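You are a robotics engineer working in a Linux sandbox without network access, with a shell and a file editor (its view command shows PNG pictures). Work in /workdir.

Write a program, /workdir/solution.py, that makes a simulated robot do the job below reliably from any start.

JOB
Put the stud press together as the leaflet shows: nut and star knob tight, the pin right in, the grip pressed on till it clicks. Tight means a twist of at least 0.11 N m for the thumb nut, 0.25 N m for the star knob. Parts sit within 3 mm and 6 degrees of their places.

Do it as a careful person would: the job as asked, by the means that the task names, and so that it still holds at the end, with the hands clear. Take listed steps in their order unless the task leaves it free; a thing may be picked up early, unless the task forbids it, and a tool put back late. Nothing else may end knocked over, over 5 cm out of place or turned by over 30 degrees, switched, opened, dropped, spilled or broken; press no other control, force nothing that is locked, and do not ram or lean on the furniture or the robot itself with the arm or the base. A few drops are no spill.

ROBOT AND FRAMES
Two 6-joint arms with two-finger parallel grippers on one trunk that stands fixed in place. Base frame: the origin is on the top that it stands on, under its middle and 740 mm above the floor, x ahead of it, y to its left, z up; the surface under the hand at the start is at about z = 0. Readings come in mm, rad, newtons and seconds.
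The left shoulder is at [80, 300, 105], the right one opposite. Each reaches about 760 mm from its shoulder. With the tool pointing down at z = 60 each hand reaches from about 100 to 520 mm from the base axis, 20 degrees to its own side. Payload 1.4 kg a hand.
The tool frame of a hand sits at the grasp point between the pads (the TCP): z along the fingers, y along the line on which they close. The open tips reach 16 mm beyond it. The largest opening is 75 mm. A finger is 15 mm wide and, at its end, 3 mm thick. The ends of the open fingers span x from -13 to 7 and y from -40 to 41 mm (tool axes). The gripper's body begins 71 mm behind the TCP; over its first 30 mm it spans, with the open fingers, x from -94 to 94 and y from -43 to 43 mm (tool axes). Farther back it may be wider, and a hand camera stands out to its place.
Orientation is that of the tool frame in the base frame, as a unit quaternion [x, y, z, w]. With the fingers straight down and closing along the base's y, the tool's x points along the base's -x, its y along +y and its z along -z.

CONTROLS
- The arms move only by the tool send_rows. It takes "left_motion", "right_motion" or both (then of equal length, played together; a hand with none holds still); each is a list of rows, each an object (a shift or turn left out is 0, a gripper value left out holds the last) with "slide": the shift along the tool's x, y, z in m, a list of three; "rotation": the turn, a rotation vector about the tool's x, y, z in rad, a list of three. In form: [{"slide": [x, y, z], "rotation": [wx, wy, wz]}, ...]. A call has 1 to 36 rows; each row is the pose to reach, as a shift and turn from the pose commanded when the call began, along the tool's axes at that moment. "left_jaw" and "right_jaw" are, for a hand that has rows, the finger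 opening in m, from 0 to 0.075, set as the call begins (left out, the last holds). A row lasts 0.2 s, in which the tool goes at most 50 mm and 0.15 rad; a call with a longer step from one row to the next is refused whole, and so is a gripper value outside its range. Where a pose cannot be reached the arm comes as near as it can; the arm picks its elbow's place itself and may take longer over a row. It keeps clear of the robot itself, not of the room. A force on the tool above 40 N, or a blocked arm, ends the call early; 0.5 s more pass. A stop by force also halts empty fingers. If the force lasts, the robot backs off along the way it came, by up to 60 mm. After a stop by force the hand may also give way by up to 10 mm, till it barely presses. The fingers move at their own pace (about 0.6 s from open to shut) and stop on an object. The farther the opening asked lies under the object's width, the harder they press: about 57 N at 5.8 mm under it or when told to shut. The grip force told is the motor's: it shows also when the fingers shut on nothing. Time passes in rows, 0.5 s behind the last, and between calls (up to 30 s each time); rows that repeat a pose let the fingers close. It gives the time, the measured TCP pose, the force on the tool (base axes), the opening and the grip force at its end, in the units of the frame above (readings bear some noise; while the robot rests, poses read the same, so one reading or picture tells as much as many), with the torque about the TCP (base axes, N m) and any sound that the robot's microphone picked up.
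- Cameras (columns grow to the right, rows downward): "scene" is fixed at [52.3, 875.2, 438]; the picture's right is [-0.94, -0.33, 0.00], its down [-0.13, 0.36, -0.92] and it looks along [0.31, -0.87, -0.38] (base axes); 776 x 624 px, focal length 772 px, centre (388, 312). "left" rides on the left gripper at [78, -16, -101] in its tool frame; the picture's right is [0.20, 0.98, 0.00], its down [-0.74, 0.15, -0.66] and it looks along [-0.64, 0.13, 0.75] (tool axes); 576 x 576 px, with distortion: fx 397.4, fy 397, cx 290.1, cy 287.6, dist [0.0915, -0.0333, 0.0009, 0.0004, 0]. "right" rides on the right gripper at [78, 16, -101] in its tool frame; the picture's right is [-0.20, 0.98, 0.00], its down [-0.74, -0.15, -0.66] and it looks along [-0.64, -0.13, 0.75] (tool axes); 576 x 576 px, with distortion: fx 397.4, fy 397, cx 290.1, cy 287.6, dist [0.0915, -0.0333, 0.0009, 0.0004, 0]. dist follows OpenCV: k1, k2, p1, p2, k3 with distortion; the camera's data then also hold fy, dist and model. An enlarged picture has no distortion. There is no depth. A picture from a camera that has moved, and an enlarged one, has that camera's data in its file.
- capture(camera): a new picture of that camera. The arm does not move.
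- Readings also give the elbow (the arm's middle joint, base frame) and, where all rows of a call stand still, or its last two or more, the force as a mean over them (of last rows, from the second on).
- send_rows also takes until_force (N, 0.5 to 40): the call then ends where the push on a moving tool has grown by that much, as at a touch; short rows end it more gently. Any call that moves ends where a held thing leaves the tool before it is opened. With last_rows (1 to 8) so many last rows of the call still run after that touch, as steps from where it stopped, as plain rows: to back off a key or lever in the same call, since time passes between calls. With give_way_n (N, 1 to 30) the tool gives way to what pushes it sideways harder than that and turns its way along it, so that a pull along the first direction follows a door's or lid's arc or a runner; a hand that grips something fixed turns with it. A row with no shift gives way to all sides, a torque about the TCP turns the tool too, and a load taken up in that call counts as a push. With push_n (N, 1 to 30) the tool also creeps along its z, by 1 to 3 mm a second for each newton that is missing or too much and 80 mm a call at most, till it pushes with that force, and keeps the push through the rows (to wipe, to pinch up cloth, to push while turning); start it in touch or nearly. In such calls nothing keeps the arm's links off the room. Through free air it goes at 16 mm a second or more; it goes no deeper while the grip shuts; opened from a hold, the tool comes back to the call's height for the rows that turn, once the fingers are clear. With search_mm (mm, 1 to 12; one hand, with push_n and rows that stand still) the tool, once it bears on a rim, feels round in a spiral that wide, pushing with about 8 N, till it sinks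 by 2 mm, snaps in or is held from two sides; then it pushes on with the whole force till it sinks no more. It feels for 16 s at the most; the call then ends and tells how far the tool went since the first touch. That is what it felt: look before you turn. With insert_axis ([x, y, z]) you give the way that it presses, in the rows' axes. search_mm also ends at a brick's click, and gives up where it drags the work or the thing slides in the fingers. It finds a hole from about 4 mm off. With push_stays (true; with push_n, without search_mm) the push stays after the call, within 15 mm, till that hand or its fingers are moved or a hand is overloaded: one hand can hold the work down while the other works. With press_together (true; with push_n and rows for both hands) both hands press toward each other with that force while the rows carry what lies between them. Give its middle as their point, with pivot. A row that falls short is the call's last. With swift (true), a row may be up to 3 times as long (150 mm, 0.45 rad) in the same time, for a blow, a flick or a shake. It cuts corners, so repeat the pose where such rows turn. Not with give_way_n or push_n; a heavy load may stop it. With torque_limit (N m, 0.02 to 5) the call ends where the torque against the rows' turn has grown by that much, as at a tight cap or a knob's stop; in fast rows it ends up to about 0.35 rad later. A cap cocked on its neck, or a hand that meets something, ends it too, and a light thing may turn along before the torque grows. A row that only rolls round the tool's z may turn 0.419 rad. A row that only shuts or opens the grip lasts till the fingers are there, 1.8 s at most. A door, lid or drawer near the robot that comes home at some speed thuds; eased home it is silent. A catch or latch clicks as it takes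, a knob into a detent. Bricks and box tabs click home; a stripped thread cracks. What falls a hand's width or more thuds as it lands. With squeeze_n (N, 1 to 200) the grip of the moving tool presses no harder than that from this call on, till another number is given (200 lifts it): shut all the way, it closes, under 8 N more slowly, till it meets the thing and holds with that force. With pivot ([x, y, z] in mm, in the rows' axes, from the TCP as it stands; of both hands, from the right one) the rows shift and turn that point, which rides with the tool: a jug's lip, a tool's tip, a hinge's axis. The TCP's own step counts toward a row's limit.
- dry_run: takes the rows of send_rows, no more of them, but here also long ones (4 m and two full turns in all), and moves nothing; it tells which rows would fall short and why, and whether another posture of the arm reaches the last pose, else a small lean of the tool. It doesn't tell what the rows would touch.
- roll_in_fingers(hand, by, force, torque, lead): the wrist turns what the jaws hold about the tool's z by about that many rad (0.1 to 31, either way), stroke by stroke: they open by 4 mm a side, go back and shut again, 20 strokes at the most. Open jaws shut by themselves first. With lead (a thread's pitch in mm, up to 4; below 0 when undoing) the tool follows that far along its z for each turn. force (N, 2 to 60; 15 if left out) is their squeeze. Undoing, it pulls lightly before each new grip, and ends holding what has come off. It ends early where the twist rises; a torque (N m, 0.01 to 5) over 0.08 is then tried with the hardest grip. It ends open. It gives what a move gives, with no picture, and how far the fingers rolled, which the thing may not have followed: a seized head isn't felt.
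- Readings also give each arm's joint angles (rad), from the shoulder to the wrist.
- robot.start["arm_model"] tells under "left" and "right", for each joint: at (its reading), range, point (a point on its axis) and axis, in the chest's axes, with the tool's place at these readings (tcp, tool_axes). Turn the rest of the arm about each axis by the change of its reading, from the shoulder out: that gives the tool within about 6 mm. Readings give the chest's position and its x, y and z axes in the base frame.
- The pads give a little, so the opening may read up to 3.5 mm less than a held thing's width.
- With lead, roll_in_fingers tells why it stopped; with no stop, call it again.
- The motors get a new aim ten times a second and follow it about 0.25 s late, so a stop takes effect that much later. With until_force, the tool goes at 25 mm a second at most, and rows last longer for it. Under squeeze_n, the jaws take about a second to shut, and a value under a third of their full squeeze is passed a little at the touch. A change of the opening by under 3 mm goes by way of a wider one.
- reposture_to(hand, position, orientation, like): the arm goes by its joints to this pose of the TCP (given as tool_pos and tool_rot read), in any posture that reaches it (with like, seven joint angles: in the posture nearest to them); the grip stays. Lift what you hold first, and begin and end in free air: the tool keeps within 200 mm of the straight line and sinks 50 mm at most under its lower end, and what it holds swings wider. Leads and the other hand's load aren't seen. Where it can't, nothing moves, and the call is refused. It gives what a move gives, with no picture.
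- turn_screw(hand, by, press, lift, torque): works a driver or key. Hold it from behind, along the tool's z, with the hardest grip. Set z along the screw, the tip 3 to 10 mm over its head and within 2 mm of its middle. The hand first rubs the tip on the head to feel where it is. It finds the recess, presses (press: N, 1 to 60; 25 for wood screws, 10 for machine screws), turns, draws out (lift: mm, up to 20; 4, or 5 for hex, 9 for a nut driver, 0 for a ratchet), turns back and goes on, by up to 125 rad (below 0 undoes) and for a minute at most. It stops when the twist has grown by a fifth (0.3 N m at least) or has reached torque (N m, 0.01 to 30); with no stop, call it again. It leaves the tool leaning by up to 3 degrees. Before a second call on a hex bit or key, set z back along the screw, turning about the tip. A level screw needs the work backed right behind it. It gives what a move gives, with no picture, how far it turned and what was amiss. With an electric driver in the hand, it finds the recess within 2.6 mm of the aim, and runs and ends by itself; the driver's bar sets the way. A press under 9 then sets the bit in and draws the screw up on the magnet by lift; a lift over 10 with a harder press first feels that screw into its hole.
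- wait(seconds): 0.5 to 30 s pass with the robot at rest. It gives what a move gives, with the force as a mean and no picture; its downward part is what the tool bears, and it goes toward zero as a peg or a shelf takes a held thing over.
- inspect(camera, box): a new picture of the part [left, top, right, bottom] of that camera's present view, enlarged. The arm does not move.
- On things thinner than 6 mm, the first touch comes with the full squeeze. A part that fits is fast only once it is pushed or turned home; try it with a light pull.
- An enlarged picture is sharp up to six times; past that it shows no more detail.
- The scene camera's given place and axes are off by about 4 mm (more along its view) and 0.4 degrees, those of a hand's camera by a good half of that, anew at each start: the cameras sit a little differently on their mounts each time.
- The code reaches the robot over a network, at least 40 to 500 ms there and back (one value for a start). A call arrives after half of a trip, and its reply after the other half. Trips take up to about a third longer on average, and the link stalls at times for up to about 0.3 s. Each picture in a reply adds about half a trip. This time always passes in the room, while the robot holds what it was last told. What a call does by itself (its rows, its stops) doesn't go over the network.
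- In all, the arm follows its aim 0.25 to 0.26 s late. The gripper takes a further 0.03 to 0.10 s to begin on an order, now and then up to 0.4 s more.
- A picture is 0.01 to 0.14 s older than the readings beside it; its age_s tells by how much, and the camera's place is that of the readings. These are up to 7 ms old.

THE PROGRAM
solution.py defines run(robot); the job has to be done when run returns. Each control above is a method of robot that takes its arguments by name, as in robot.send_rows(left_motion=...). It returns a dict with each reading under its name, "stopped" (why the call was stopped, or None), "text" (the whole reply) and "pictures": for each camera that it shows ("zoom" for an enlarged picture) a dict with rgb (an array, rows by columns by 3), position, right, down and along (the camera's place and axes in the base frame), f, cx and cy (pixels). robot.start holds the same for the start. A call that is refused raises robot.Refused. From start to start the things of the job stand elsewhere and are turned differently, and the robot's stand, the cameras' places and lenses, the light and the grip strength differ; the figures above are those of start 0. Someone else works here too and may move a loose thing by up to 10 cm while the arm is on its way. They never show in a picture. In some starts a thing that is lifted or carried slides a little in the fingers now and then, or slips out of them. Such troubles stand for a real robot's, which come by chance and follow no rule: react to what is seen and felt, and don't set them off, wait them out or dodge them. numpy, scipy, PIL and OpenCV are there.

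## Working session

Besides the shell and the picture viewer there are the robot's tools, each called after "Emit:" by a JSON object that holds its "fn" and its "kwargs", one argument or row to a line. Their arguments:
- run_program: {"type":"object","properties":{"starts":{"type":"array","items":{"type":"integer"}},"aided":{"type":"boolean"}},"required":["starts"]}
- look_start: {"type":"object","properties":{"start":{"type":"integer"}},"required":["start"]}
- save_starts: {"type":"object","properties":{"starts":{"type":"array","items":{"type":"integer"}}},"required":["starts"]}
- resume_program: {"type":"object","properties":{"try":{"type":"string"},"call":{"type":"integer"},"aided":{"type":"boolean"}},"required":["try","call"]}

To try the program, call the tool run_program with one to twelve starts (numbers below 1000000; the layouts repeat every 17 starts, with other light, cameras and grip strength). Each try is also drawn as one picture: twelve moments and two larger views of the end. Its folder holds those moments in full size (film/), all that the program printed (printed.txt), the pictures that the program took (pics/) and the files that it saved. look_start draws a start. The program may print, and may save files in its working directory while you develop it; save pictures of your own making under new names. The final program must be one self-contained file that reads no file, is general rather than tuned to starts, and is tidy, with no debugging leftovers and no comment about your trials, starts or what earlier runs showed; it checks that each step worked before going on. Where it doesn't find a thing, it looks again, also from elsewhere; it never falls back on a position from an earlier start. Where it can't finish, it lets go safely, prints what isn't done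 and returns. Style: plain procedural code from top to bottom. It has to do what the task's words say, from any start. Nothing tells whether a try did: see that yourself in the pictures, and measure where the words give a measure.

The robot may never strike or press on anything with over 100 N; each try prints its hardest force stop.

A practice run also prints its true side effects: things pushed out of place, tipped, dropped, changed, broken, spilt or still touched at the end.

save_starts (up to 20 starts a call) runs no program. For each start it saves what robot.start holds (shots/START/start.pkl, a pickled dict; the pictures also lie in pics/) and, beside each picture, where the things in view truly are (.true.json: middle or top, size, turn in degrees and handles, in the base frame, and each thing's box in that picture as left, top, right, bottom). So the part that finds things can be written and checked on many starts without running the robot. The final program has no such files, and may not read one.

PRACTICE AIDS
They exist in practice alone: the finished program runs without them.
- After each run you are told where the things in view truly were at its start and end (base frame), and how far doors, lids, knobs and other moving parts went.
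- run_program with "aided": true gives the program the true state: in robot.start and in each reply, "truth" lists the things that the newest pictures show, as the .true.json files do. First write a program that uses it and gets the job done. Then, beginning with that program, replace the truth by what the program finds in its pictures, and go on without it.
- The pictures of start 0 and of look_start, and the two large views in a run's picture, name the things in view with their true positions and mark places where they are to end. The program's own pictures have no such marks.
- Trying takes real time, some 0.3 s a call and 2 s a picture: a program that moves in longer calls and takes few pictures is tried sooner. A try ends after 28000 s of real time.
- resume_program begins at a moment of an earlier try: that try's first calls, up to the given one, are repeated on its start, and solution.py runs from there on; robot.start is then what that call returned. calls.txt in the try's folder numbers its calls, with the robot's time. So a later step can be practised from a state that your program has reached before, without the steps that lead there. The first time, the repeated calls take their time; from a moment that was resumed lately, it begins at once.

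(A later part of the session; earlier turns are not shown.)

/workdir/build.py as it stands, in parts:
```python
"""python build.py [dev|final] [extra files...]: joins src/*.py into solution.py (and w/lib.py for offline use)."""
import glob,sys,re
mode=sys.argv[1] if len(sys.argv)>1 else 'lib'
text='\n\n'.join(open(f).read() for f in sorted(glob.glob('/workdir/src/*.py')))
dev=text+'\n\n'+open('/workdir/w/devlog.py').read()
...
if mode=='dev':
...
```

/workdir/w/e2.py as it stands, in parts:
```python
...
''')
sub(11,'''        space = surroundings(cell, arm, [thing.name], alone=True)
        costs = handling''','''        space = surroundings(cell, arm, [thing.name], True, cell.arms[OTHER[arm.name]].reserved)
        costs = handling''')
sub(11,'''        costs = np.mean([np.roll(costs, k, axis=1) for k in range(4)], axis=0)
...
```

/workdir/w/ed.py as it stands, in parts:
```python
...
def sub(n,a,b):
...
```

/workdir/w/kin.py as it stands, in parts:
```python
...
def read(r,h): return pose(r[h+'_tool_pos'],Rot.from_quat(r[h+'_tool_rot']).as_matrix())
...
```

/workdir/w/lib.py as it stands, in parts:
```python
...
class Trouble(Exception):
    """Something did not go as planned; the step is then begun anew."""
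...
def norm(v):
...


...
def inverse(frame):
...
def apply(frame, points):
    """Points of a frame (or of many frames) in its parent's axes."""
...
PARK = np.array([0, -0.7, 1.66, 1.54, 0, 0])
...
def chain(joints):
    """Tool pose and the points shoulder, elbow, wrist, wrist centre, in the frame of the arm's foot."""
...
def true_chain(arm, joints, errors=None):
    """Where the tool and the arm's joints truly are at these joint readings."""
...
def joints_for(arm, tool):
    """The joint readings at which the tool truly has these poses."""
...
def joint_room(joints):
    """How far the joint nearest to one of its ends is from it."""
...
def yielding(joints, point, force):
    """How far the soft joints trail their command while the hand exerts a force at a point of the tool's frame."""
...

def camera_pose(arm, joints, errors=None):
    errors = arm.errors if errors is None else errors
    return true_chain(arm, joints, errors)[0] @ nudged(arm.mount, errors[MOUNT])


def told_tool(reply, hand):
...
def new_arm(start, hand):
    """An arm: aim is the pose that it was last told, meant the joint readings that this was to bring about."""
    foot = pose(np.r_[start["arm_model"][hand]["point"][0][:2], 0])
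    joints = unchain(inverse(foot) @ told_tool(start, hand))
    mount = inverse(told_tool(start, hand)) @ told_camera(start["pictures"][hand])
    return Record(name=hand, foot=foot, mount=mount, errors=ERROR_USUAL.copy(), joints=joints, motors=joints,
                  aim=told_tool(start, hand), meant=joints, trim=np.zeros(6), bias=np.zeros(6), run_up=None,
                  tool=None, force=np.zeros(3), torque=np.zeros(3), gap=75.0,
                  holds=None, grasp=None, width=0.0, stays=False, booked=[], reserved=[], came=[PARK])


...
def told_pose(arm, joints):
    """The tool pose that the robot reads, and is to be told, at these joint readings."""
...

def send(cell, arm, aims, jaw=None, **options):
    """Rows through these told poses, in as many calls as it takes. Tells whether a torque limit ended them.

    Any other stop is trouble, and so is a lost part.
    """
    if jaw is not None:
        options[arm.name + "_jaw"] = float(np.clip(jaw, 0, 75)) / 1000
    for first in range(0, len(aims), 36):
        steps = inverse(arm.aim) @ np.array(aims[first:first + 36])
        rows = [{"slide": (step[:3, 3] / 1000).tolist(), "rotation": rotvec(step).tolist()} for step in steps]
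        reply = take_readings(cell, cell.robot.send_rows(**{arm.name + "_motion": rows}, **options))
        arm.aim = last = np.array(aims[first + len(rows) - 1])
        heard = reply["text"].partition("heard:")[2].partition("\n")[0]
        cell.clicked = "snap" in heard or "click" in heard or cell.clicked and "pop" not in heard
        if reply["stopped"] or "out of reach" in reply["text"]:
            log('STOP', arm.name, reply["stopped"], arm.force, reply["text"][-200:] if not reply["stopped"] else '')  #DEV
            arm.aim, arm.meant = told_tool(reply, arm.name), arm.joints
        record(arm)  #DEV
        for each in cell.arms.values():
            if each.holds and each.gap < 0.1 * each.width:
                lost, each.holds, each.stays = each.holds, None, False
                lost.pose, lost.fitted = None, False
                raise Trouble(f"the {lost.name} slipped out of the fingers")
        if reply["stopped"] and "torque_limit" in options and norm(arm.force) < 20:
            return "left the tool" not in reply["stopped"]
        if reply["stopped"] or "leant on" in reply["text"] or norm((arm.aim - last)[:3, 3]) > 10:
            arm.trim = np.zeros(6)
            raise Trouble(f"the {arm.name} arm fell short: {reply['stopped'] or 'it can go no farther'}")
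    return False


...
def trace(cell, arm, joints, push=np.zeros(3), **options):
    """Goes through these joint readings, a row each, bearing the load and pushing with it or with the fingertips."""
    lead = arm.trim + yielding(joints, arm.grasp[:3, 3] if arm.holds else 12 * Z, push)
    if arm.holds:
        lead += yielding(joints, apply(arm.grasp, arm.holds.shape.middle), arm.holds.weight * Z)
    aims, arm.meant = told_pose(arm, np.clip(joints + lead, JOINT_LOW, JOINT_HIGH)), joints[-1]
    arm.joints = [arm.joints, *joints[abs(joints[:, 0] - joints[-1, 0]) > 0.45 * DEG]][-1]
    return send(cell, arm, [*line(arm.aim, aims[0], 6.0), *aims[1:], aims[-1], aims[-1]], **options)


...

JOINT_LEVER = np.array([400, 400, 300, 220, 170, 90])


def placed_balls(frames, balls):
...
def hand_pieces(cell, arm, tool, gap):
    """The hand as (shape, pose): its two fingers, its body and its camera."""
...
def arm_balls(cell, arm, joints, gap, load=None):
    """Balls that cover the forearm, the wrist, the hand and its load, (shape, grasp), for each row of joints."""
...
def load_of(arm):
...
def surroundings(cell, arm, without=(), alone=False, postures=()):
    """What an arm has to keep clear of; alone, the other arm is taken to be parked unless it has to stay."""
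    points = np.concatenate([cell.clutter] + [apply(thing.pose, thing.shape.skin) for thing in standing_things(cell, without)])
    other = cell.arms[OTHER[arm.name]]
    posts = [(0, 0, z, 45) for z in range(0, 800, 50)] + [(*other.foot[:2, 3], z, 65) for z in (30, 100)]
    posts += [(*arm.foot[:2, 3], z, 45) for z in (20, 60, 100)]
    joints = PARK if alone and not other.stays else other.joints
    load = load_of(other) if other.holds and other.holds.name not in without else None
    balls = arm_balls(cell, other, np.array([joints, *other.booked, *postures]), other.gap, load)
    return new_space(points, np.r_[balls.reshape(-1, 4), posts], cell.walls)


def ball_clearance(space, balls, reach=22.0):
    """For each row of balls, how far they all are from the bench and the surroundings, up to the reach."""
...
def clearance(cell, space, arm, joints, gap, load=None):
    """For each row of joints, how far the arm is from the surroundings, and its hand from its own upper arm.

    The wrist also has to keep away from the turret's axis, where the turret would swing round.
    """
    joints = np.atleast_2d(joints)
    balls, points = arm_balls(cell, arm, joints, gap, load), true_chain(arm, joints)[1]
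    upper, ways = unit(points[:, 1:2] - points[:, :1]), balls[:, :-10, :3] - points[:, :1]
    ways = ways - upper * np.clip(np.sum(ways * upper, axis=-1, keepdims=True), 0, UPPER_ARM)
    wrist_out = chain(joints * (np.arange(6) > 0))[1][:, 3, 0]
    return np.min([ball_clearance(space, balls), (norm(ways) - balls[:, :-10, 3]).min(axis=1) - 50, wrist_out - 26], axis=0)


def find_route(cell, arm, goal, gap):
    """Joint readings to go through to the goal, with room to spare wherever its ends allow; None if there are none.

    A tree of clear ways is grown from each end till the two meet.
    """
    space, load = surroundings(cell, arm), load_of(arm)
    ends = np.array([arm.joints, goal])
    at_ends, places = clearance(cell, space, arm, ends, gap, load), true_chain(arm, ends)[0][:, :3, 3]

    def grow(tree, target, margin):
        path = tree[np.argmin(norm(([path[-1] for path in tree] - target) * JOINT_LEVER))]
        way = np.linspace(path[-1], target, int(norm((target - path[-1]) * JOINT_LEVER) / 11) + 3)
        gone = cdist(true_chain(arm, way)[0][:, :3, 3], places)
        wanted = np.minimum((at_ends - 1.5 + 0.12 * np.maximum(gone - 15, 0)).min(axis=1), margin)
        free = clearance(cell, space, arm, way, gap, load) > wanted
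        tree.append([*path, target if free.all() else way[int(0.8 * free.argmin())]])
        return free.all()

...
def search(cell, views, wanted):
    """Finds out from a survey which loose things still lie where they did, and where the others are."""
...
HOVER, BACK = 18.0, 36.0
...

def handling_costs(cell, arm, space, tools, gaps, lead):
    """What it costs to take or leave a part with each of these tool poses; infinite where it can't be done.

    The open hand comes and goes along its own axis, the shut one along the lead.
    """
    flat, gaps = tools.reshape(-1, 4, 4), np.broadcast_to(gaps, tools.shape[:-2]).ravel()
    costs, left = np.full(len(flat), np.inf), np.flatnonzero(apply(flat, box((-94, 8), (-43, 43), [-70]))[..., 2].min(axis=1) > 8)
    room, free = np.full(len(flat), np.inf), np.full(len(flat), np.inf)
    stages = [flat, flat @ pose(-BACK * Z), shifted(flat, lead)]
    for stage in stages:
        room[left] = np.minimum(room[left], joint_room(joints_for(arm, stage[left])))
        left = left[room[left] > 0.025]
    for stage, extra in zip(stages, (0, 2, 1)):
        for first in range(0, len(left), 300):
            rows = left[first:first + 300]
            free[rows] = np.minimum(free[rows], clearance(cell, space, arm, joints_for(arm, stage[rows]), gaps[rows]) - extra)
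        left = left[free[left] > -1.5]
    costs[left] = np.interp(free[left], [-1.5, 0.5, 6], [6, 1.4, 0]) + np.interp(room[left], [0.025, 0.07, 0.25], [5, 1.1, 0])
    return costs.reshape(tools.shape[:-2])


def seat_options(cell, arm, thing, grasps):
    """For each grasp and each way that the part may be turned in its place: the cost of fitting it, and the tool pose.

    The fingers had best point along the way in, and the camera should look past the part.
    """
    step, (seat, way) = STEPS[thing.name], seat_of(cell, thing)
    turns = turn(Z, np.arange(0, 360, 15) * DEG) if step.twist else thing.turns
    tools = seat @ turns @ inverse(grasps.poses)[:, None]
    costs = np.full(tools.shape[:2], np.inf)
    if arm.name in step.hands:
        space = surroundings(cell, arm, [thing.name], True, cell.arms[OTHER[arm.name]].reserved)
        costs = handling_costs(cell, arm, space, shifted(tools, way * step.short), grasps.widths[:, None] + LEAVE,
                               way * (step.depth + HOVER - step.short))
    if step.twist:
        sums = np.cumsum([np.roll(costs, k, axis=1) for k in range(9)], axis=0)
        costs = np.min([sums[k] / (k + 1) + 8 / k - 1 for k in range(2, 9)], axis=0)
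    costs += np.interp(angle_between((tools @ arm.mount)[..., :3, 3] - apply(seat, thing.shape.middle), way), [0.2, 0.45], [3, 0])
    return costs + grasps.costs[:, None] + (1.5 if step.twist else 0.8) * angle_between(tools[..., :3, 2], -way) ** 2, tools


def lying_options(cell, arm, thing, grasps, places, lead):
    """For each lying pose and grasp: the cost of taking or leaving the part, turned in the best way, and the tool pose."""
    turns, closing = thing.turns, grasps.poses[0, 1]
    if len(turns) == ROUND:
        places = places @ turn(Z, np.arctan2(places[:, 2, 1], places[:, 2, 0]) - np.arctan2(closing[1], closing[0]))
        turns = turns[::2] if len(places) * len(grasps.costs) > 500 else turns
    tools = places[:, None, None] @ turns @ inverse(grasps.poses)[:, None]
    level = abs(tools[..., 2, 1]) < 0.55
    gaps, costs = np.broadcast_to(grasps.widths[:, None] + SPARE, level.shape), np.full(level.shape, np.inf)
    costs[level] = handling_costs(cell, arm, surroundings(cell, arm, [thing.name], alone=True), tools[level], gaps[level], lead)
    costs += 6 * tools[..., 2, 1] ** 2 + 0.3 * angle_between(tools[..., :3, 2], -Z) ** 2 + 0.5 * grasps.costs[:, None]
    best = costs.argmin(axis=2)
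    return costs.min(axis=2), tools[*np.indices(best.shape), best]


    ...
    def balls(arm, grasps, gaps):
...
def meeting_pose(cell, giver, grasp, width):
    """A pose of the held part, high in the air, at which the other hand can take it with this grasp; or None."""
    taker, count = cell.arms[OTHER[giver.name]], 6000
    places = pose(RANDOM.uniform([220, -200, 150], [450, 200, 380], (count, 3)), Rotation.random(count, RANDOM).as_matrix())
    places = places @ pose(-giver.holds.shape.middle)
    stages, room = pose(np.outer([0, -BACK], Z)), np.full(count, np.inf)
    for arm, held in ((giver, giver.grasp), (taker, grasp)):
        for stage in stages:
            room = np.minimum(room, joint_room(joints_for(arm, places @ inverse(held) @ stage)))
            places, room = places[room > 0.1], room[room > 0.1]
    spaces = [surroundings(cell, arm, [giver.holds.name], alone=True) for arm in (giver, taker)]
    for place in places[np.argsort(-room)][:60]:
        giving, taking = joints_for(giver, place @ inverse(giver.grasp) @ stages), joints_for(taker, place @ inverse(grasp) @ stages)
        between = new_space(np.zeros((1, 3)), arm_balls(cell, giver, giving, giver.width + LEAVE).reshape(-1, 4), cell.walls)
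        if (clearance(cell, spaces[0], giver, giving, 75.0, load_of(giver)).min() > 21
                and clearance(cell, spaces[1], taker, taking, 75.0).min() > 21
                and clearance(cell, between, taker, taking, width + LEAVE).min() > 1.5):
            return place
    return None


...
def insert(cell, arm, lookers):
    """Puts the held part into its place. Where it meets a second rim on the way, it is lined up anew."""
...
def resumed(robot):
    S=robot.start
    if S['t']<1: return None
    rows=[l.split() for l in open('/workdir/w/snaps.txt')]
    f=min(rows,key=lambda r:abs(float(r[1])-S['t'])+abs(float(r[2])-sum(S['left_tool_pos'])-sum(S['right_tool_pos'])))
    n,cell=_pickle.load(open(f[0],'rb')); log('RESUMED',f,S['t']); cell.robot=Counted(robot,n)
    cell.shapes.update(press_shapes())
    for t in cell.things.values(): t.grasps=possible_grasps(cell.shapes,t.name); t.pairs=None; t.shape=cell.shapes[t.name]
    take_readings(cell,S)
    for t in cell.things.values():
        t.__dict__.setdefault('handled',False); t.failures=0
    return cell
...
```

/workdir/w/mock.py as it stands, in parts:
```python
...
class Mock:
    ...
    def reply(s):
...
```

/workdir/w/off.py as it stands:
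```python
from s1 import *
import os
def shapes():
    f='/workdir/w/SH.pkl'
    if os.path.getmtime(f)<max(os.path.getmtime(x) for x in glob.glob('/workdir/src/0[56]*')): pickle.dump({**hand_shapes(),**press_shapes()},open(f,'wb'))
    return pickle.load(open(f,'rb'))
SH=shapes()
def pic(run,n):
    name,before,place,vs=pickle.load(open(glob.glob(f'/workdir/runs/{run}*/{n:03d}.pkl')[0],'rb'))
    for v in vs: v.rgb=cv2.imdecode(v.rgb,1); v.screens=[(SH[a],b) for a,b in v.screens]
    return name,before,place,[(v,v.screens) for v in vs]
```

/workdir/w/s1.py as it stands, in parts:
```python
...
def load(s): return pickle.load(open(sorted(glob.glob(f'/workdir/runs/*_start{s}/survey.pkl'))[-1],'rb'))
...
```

```bash
cd /workdir && cat > w/b2.py <<'E'
import sys,pickle,re,types
sys.path.insert(0,'/workdir/w')
from off import *
cell,out,theirs=pickle.load(open('/workdir/runs/018_start0/dry.pkl','rb'))
left=cell.arms['left']
names=sum([[n]*len(cell.shapes[n].balls) for n in('finger','thumb','palm','camera')],[])+['link%d'%k for k in range(10)]
tn=['o_'+n for n in names]+['post']*32+['ofoot']*2+['foot']*3
rows=[]
for kind,qs,text in out:
    m=re.search(r'\(row (\d+): ([^;]*);',text)
    k,why=(int(m[1])-1,m[2]) if m else (35,'none')
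    b=arm_balls(cell,left,qs[k:k+1],31.)[0]; d=cdist(b[:,:3],theirs[:,:3])-b[:,3:]-theirs[:,3]
    i,j=np.unravel_index(d.argmin(),d.shape)
    rows.append((why[-14:],tn[j],names[i],d.min(),k,qs[k],b[i]))
import collections
G=collections.defaultdict(list)
for r in rows: G[r[:3]].append(r[3])
for g in sorted(G): print(g,len(G[g]),np.round(np.percentile(G[g],[0,25,50,75,100])))
pickle.dump(rows,open('/workdir/w/dry.pkl','wb'))
E
head -8 w/s1.py; python3 w/b2.py
```

```text
from lib import *
import pickle,glob,time,sys
from mont import mont
NAMES={'die':'lower die','guide':'edge guide','nut':'thumb nut','head':'press head','knob':'star knob','spring':'return spring','ram':'press ram','lever':'press lever','pin':'pivot pin','grip':'lever grip','block':'parts block','rest':'lever rest'}
def load(s): return pickle.load(open(sorted(glob.glob(f'/workdir/runs/*_start{s}/survey.pkl'))[-1],'rb'))
if __name__=='__main__':
    ims=[];z=[]
    for s in (0,2,3,4,6,7,8,10,12):
(' the other arm', 'o_finger', 'link8') 9 [-12.  -7.  -5.  -4.  -2.]
(' the other arm', 'o_finger', 'palm') 2 [-22. -18. -15. -11.  -8.]
(' the other arm', 'o_palm', 'link8') 7 [-15. -12. -11. -10.  -8.]
(' the other arm', 'o_palm', 'link9') 1 [-4. -4. -4. -4. -4.]
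(' the other arm', 'ofoot', 'camera') 1 [-12. -12. -12. -12. -12.]
(' the other arm', 'ofoot', 'finger') 5 [-9. -4. -3. -2. -0.]
(' the other arm', 'ofoot', 'thumb') 8 [-4. -2. -1. -0.  1.]
(' the other arm', 'post', 'link1') 1 [-3. -3. -3. -3. -3.]
(' the other arm', 'post', 'link5') 1 [-8. -8. -8. -8. -8.]
(' the shoulder)', 'foot', 'finger') 1 [16. 16. 16. 16. 16.]
(' the shoulder)', 'post', 'link9') 1 [-5. -5. -5. -5. -5.]
("e robot's body", 'foot', 'camera') 61 [-2.  9. 12. 20. 46.]
("e robot's body", 'foot', 'finger') 16 [ 6. 18. 33. 50. 62.]
("e robot's body", 'foot', 'palm') 21 [ 3. 11. 13. 18. 33.]
("e robot's body", 'foot', 'thumb') 12 [ 6.  8. 15. 25. 54.]
("e robot's body", 'ofoot', 'camera') 1 [-12. -12. -12. -12. -12.]
("e robot's body", 'ofoot', 'thumb') 6 [-1.  3.  7. 13. 17.]
("e robot's body", 'post', 'camera') 8 [-28. -21.  -2.   1.  17.]
("e robot's body", 'post', 'finger') 5 [-16. -14. -12. -12.  -8.]
("e robot's body", 'post', 'link0') 1 [-23. -23. -23. -23. -23.]
("e robot's body", 'post', 'link2') 2 [0. 1. 2. 3. 3.]
("e robot's body", 'post', 'link3') 3 [-15. -13. -11.   1.  13.]
("e robot's body", 'post', 'link4') 5 [-11.  -5.   1.   2.   6.]
("e robot's body", 'post', 'link5') 4 [-4. -0.  2.  5. 14.]
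("e robot's body", 'post', 'link8') 1 [-23. -23. -23. -23. -23.]
("e robot's body", 'post', 'link9') 5 [-23.  -2.   6.  35.  41.]
("e robot's body", 'post', 'palm') 1 [-7. -7. -7. -7. -7.]
("e robot's body", 'post', 'thumb') 5 [-24. -18. -17.  -6.  -2.]
('none', 'o_finger', 'link8') 2 [-7. -5. -4. -2. -1.]
('none', 'ofoot', 'camera') 5 [-9. -7. -5. -3. -1.]
('none', 'ofoot', 'finger') 1 [-1. -1. -1. -1. -1.]
('none', 'ofoot', 'thumb') 2 [-3. -3. -2. -2. -1.]
('none', 'post', 'camera') 29 [-25. -15.  -9.  -2.  -0.]
('none', 'post', 'finger') 9 [-18. -11.  -6.  -4.  -0.]
('none', 'post', 'link0') 2 [-7. -5. -4. -2. -1.]
('none', 'post', 'link2') 5 [-12.  -6.  -4.  -4.  -2.]
('none', 'post', 'link3') 13 [-21. -15. -14.  -4.  -1.]
('none', 'post', 'link4') 7 [-16. -13. -11.  -7.  -4.]
('none', 'post', 'link5') 9 [-24. -19.  -8.  -4.  -1.]
('none', 'post', 'link6') 8 [-22. -19. -11.  -3.  -3.]
('none', 'post', 'link8') 7 [-24. -16. -13. -11.  -0.]
('none', 'post', 'link9') 12 [-24. -17. -12.  -7.  -2.]
('none', 'post', 'palm') 13 [-24. -17. -11.  -8.  -0.]
('none', 'post', 'thumb') 12 [-23. -20. -14.  -6.  -2.]
```

```bash
cd /workdir && cat >> w/b2.py <<'E'
import matplotlib; matplotlib.use('Agg')
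import matplotlib.pyplot as plt
# free points: skin of hand in the rows that did not fall short
def skin(q):
    tool=true_chain(left,q)[0]
    return np.concatenate([apply(f,s.skin[::3]) for s,f in hand_pieces(cell,left,tool,31.)])
free=[]
for (kind,qs,text),r in zip(out,rows):
    k=r[4]-(r[0]!='none')
    if k>=0: free.append(skin(qs[k]))
free=np.concatenate(free)
fig,ax=plt.subplots(2,3,figsize=(15,14))
for a,(lo,hi) in zip(ax.ravel(),[(0,25),(25,45),(45,70),(70,100),(100,140),(140,200)]):
    p=free[(free[:,2]>lo)&(free[:,2]<=hi)]; a.plot(p[:,0],p[:,1],'.',ms=1); a.set_title(f'{lo}-{hi}'); a.set_xlim(-120,260); a.set_ylim(-420,480); a.set_aspect('equal'); a.grid()
plt.tight_layout(); plt.savefig('/workdir/w/m.png',dpi=70)
E
python3 w/b2.py >/dev/null 2>w/o1.txt; tail -3 w/o1.txt
```

```text
    import matplotlib; matplotlib.use('Agg')
    ^^^^^^^^^^^^^^^^^
ModuleNotFoundError: No module named 'matplotlib'
```

View /workdir/runs/017_start31/film.png

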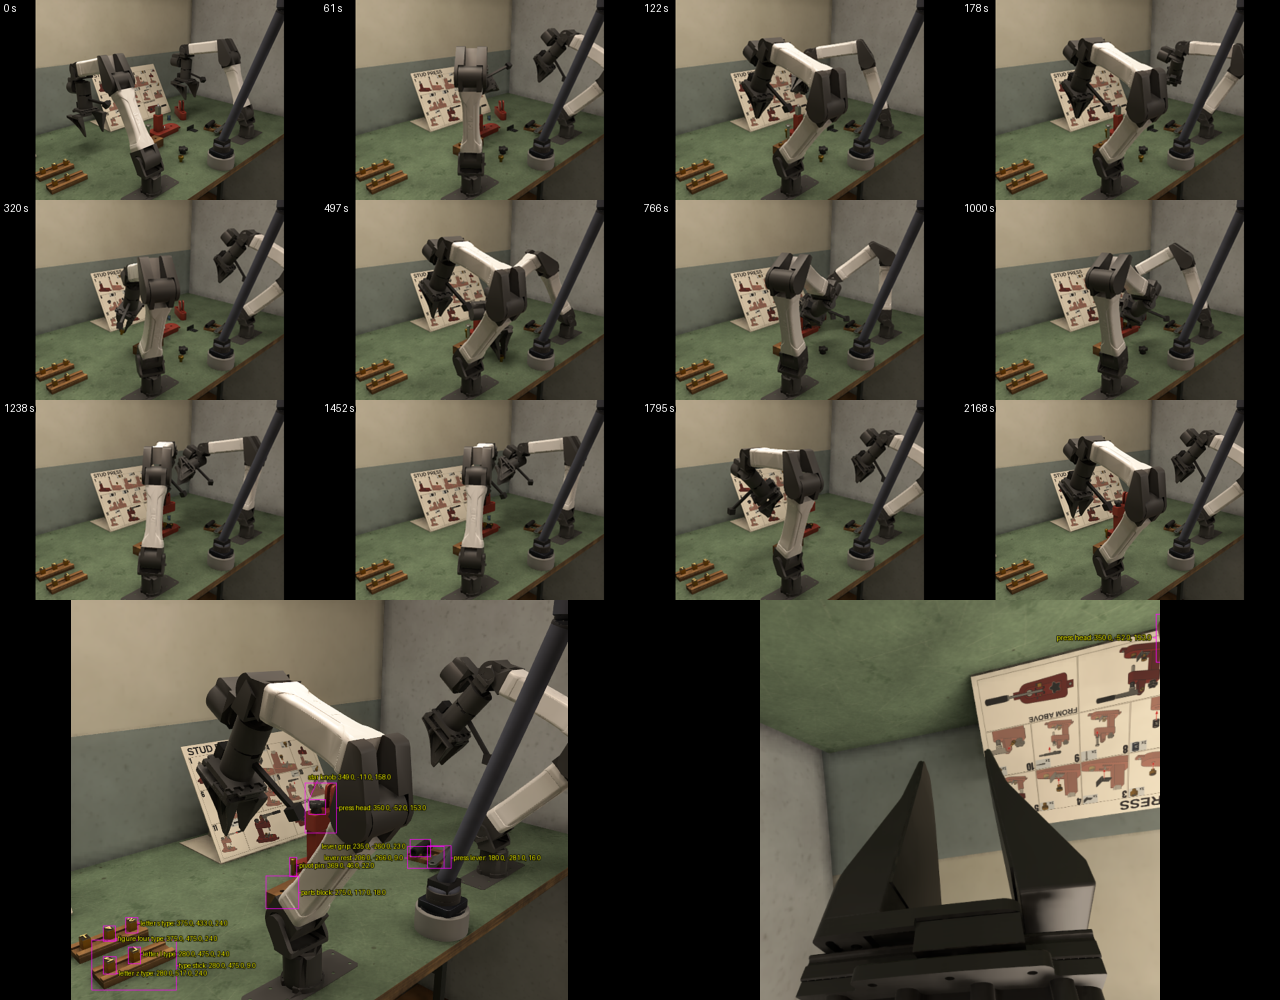

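```bash
cd /workdir && python3 - <<'E'
s=open('w/b2.py').read()
s=s.replace("import matplotlib; matplotlib.use('Agg')\nimport matplotlib.pyplot as plt\n","")
s=s[:s.index("fig,ax=")]
s=s.replace("for g in sorted(G): print","for g in []: print")
s+='''
# fit: for each blocked sample find the nearest distance to own foot axis by height, and mast
for (kind,qs,text),r in zip(out,rows):
    pass
def cyl(p,c,R,H): 
    d=np.c_[norm(p[:,:2]-c)-R,p[:,2]-H]; return (norm(np.maximum(d,0))+np.minimum(d.max(1),0)).min()
for kind,c in ((2,[80,300]),(0,[80,-300]),(1,[0,0])):
    print('kind',kind)
    p=free; rr=norm(p[:,:2]-c)
    print([(z,round(rr[(p[:,2]>z)&(p[:,2]<z+10)].min())) for z in range(0,200,10)])
    n=0
    for (kd,qs,text),r in zip(out,rows):
        if kd==kind and 'body' in r[0] and r[3]>(24 if kind==2 else 3):
            s=skin(r[5]); rr=norm(s[:,:2]-c); n+=1
            if n<14: print(' ',r[1:3],round(r[3]),r[4],'near',np.round(s[rr.argmin()]-[*c,0]),'low',np.round(s[s[:,2].argmin()]-[*c,0]),np.round(r[6]) if 'link' in r[2] else '')
'''
open('w/b2.py','w').write(s)
E
python3 w/b2.py
```

```text
kind 2
[(0, 59), (10, 37), (20, 34), (30, 27), (40, 27), (50, 32), (60, 38), (70, 36), (80, 37), (90, 39), (100, 40), (110, 40), (120, 31), (130, 24), (140, 16), (150, 16), (160, 6), (170, 6), (180, 3), (190, 3)]
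  ('foot', 'finger') 49 11 near [25. 91. 25.] low [-46. 202.   9.] 
  ('foot', 'camera') 41 17 near [ 26. -53. 172.] low [  92. -135.   -2.] 
  ('foot', 'palm') 24 22 near [ 29.  60. 121.] low [72. 79. 32.] 
  ('foot', 'camera') 34 23 near [-28.  16. 200.] low [44. 95. 89.] 
  ('post', 'link9') 35 19 near [ 10. -34. 192.] low [ 38. -89.  39.] [114.  57. 218.  48.]
  ('foot', 'finger') 26 17 near [ 39. -46.  90.] low [112. -40.  22.] 
  ('foot', 'finger') 51 11 near [40. 75. 48.] low [ 55. 105.  33.] 
  ('foot', 'finger') 33 19 near [ 31. -15. 205.] low [ 50. -51.  44.] 
  ('foot', 'thumb') 41 14 near [ 30.   9. 198.] low [67. 32. 41.] 
  ('post', 'link9') 41 18 near [-32. -58. 177.] low [ -12. -117.   31.] [124.  48. 216.  48.]
  ('foot', 'finger') 33 18 near [ 22. -68.  18.] low [ 30. -95.  -3.] 
  ('foot', 'camera') 33 16 near [ 23. -70.  59.] low [ 19. -82.  44.] 
  ('foot', 'camera') 46 13 near [ 9. 89. 66.] low [148. 150.  -1.] 
kind 0
[(0, 109), (10, 51), (20, 43), (30, 43), (40, 47), (50, 42), (60, 39), (70, 48), (80, 51), (90, 50), (100, 51), (110, 49), (120, 44), (130, 48), (140, 56), (150, 51), (160, 54), (170, 48), (180, 43), (190, 49)]
  ('post', 'link5') 14 25 near [ 5. 99. 53.] low [ 16. 113.  38.] [106.   7. 214.  48.]
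  ('ofoot', 'thumb') 9 31 near [11. 63. 61.] low [ 58. 218.  41.] 
  ('ofoot', 'thumb') 5 23 near [22. 53. 77.] low [28. 74. 49.] 
  ('ofoot', 'thumb') 17 26 near [35. 53. 63.] low [118. 149.  32.] 
  ('post', 'link3') 13 26 near [ 6. 88. 60.] low [ 10. 120.  40.] [105.  32. 308.  52.]
  ('post', 'link4') 6 29 near [15. 85. 50.] low [172. 211.  16.] [ 96.  30. 159.  50.]
  ('post', 'camera') 17 29 near [19. 97. 35.] low [ 52. 164.  16.] 
  ('post', 'link2') 3 30 near [ -9. 100.  56.] low [135. 137.  28.] [ 94.  40. 297.  54.]
  ('ofoot', 'thumb') 14 31 near [ 49.  40. 117.] low [104.  -2.  52.] 
kind 1
[(0, 55), (10, 46), (20, 52), (30, 50), (40, 45), (50, 38), (60, 36), (70, 33), (80, 34), (90, 28), (100, 22), (110, 25), (120, 25), (130, 27), (140, 27), (150, 22), (160, 23), (170, 21), (180, 20), (190, 27)]
  ('foot', 'palm') 16 25 near [103. 150.  63.] low [188. 222.  21.] 
  ('foot', 'palm') 21 23 near [ 18. 145. 135.] low [122. 143.  72.] 
  ('foot', 'palm') 23 23 near [ 74. 104.  96.] low [ 92. 193.  19.] 
  ('foot', 'camera') 9 28 near [165. 113.  98.] low [185. 121.  69.] 
  ('foot', 'palm') 20 24 near [104. 147.  43.] low [141. 262.  -6.] 
  ('foot', 'camera') 10 30 near [94. 80. 85.] low [119.  84.  59.] 
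  ('foot', 'camera') 7 22 near [ 56.  85. 158.] low [ 44. 235. 105.] 
  ('foot', 'camera') 8 20 near [ 48.  81. 242.] low [ 63. 244. 121.] 
  ('foot', 'camera') 6 28 near [ 78. 123. 243.] low [109. 151. 118.] 
  ('foot', 'palm') 11 30 near [ 32. 112.  85.] low [139. 172.  48.] 
  ('foot', 'camera') 25 19 near [ 87.  54. 184.] low [ 70. 121.  71.] 
```

```bash
cd /workdir && cat > w/e4.py <<'E'
from ed import *
sub(2,'''def camera_pose(''','''def droop(joints, weight):
    """How far the tool hangs under its command with a load. From some 50 mm on, the robot takes the arm for blocked."""
    return norm((chain(joints + yielding(joints, 10 * Z, weight * Z))[0] - chain(joints)[0])[..., :3, 3])


def camera_pose(''')
sub(2,'booked=[], reserved=[], came=[PARK])','booked=[], reserved=[], came=[PARK],\n                  balked=np.zeros((0, 6)))')
sub(3,'''def send(cell''','''def load_lead(arm, joints):
    """How far the command has to lead for the soft joints to bear what the hand holds."""
    return yielding(joints, apply(arm.grasp, arm.holds.shape.middle), arm.holds.weight * Z) if arm.holds else 0


def send(cell''')
sub(3,'arm.aim, arm.meant = told_tool(reply, arm.name), arm.joints','arm.aim, arm.meant = told_pose(arm, arm.motors + load_lead(arm, arm.motors)), arm.joints')
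sub(3,'''            arm.trim = np.zeros(6)
            raise Trouble(f"the {arm.name} arm fell''','''            arm.trim = np.zeros(6)
            if "would meet" in reply["text"]:
                arm.balked = np.r_[arm.balked, [arm.joints]]
            raise Trouble(f"the {arm.name} arm fell''')
sub(3,'''12 * Z, push)
    if arm.holds:
        lead += yielding(joints, apply(arm.grasp, arm.holds.shape.middle), arm.holds.weight * Z)
''','''12 * Z, push) + load_lead(arm, joints)
''')
sub(8,'''    posts = [(0, 0, z, 45) for z in range(0, 800, 50)] + [(*other.foot[:2, 3], z, 65) for z in (30, 100)]
    posts += [(*arm.foot[:2, 3], z, 45) for z in (20, 60, 100)]
''','''    posts = [(0, 0, z, 45 if z > 60 else 58) for z in range(0, 800, 50)]
    posts += [(*each.foot[:2, 3], z, radius) for each, radius in ((arm, 58), (other, 78)) for z in (20, 60, 100)]
''')
sub(8,'''    The wrist also has to keep away from the turret's axis, where the turret would swing round.
''','''    The wrist also has to keep away from the turret's axis, where the turret would swing round, and the arm from
    postures at which the robot has balked.
''')
sub(8,'''    return np.min([ball_clearance(space, balls), (norm(ways) - balls[:, :-10, 3]).min(axis=1) - 50, wrist_out - 26], axis=0)''',
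'''    from_balked = cdist(joints * JOINT_LEVER, arm.balked * JOINT_LEVER).min(axis=1, initial=np.inf)
    return np.min([ball_clearance(space, balls), (norm(ways) - balls[:, :-10, 3]).min(axis=1) - 50,
                   wrist_out - 26, 0.3 * from_balked - 20], axis=0)''')
sub(8,'''        free = clearance(cell, space, arm, way, gap, load) > wanted
''','''        free = (clearance(cell, space, arm, way, gap, load) > wanted) & (droop(way, weight) < max(MOST_DROOP, *droop(ends, weight)) + 4)
''')
sub(8,'''    space, load = surroundings(cell, arm), load_of(arm)
''','''    space, load, weight = surroundings(cell, arm), load_of(arm), arm.holds.weight if arm.holds else 0.0
''')
sub(8,'''220, 170, 90])
''','''220, 170, 90])
MOST_DROOP = 40.0
''')
sub(11,'def handling_costs(cell, arm, space, tools, gaps, lead):','def handling_costs(cell, arm, space, tools, gaps, lead, weight=0.0):')
sub(11,'''        left = left[room[left] > 0.025]
''','''        left = left[(room[left] > 0.025) & (droop(joints_for(arm, stage[left]), weight) < MOST_DROOP)]
''')
sub(11,'way * (step.depth + HOVER - step.short))','way * (step.depth + HOVER - step.short), thing.weight)')
sub(11,'''    costs[level] = handling_costs(cell, arm, surroundings(cell, arm, [thing.name], alone=True), tools[level], gaps[level], lead)
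''','''    space = surroundings(cell, arm, [thing.name], alone=True)
    costs[level] = handling_costs(cell, arm, space, tools[level], gaps[level], lead, thing.weight)
''')
sub(11,'''        room[left] = np.minimum(room[left], joint_room(joints_for(arm, stage[left])))
        left = left[(room[left] > 0.025) & (droop(joints_for(arm, stage[left]), weight) < MOST_DROOP)]
''','''        joints = joints_for(arm, stage[left])
        room[left] = np.minimum(room[left], joint_room(joints))
        left = left[(room[left] > 0.025) & (droop(joints, weight) < MOST_DROOP)]
''')
E
cd w && python3 e4.py && cd .. && sed -i "s/^    take_readings(cell,S)$/    take_readings(cell,S)\n    for a in cell.arms.values(): a.__dict__.setdefault('balked',np.zeros((0,6)))/" w/devlog.py && python3 build.py dev w/plan.py && cd w && python3 -c "
from lib import *
print(droop(np.array([-1.04,0.9,0.84,0.07,0.76,0.24]),4.7), droop(np.array([-1.07,-0.44,2.5,-0.2,0.83,0.3]),4.7), droop(np.zeros((0,6)),1.))"; cat mock.py | head -60; cat plan.py
```

```text
56.920508819751156 33.571252116363944 []
"""python mock.py layout [slip probability] [seed]: the control flow with a perfect robot and no real vision"""
import os; os.environ['OPENBLAS_NUM_THREADS']='1'
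from mk import *
import lib, inspect as I
R=np.random.default_rng(int(sys.argv[3]) if len(sys.argv)>3 else 0); P=float(sys.argv[2]) if len(sys.argv)>2 else 0
class Mock:
    Refused=RuntimeError
    def __init__(s,cell,start): s.cell=cell; s.start=start; s.gap={h:4. for h in HANDS}; s.n=0; s.t=0; s.pics=0
    def reply(s):
        r={'stopped':None,'text':'','t':s.t,'pictures':{}}
        for h,a in s.cell.arms.items():
            T=told_pose(a,a.meant); r.update({h+'_tool_pos':T[:3,3],h+'_tool_rot':Rotation.from_matrix(T[:3,:3]).as_quat(),h+'_ft_force':[0,0,0],h+'_torque':[0,0,0],h+'_finger_gap':s.gap[h],h+'_grip_force':0})
        return r
    def wait(s,seconds): return s.reply()
    def send_rows(s,**k):
        s.n+=1; h='left' if 'left_motion' in k else 'right'; rows=k[h+'_motion']; s.t+=.2*len(rows)+.8
        assert 1<=len(rows)<=36
        T=np.r_[[np.eye(4)],pose(1000*np.array([r['slide'] for r in rows]),rot(np.array([r['rotation'] for r in rows])))]; d=inverse(T[:-1])@T[1:]
        assert norm(d[:,:3,3]).max()<50 and norm(rotvec(d)).max()<.15,(norm(d[:,:3,3]),norm(rotvec(d)))
        fr={}; f=sys._getframe()
        while f: fr.setdefault(f.f_code.co_name,f.f_locals); f=f.f_back
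        if h+'_jaw' in k:
            s.gap[h]=k[h+'_jaw']*1000
            if s.gap[h]==0: s.gap[h]=(fr['take_hold']['width'] if 'take_hold' in fr else s.cell.arms[h].width)-1
        a=s.cell.arms[h]
        if a.holds and R.random()<P: s.gap[h]=0.; print('MOCK slip in',[n for n in fr][1:7])
        r=s.reply()
        if 'screw_on' in fr and fr['screw_on'].get('out',9)<0: r[h+'_torque']=[0,0,.6]
        if a.holds and a.holds.name=='grip' and off_seat(s.cell,a.holds)[0]<.5: r['text']='heard: snap'
        return r
    def pic(s,h):
        s.pics+=1; s.t+=.5; a=s.cell.arms[h]; C=told_pose(a,a.meant)@a.mount
        return dict(s.start['pictures'][h],position=C[:3,3],right=C[:3,0],down=C[:3,1],along=C[:3,2])
    def capture(s,camera): return {'pictures':{camera:s.pic(camera)}}
    def inspect(s,camera,box): assert min(box)>=0 and max(box)<=576; return {'pictures':{'zoom':s.pic(camera)}}
def fake_search(cell,views,*a):
    for t in cell.things.values():
        if t.pose is None: t.pose=np.eye(4); t.pose=free_places(cell,t,30)[0]; t.checked=False
for s in map(int,sys.argv[1].split(',')):
    cell=getcell(s); cell.things['base'].fitted=cell.things['base'].checked=True
    t=cell.things['spring']
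    if t.pose[2,2]<0: t.pose=t.pose@pose([0,0,26])@turn(X,np.pi)
    cell.robot=m=Mock(cell,pickle.load(open(f'/workdir/shots/{s}/start.pkl','rb')))
    def quiet(*a):
        if a[0].strip() in os.environ.get('SHOW','TROUBLE').split(','): log(*a)
    lib.__dict__.update(PLAN=['base',*STEPS],resumed=lambda r:cell,snapshot=lambda *a:None,log=quiet,search=fake_search,
        fit_shape=lambda shape,place,*a:place if len(a)<4 else a[3],edge_match=lambda *a:(.8,100))
    take_readings(cell,m.reply()); t0=time.time(); lib.run(m)
    print('LAYOUT',s,'unfitted',[n for n in STEPS if not cell.things[n].fitted],'calls',m.n,'pics',m.pics,'t',int(m.t),'cpu',int(time.time()-t0),flush=True)
PLAN=['base',*STEPS]
PATIENCE=4
```

```bash
cd /workdir/w && python3 - <<'E'
from ed import *
sub(11,'''            room = np.minimum(room, joint_room(joints_for(arm, places @ inverse(held) @ stage)))
''','''            joints = joints_for(arm, places @ inverse(held) @ stage)
            room = np.minimum(room, joint_room(joints) * (droop(joints, giver.holds.weight) < MOST_DROOP))
''')
E
cd .. && python3 build.py dev w/plan.py && grep -n "def getcell" -A12 w/mk.py; df -h /workdir | tail -1
```

```text
29:def getcell(s): return fresh(pickle.load(open(f'/workdir/w/cell{s}.pkl','rb')))
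30-if __name__=='__main__':
31-    for s in map(int,sys.argv[1:]):
32-        cell,views=surveyed(s); search(cell,views,cell.things["base"])
33-        print('LAYOUT',s,'missing',[n for n,t in cell.things.items() if t.pose is None],cell.walls[:,3],len(cell.clutter))
34-        pickle.dump(cell,open(f'cell{s}.pkl','wb'))
/dev/vda        252G   12G   70G  15% /
```

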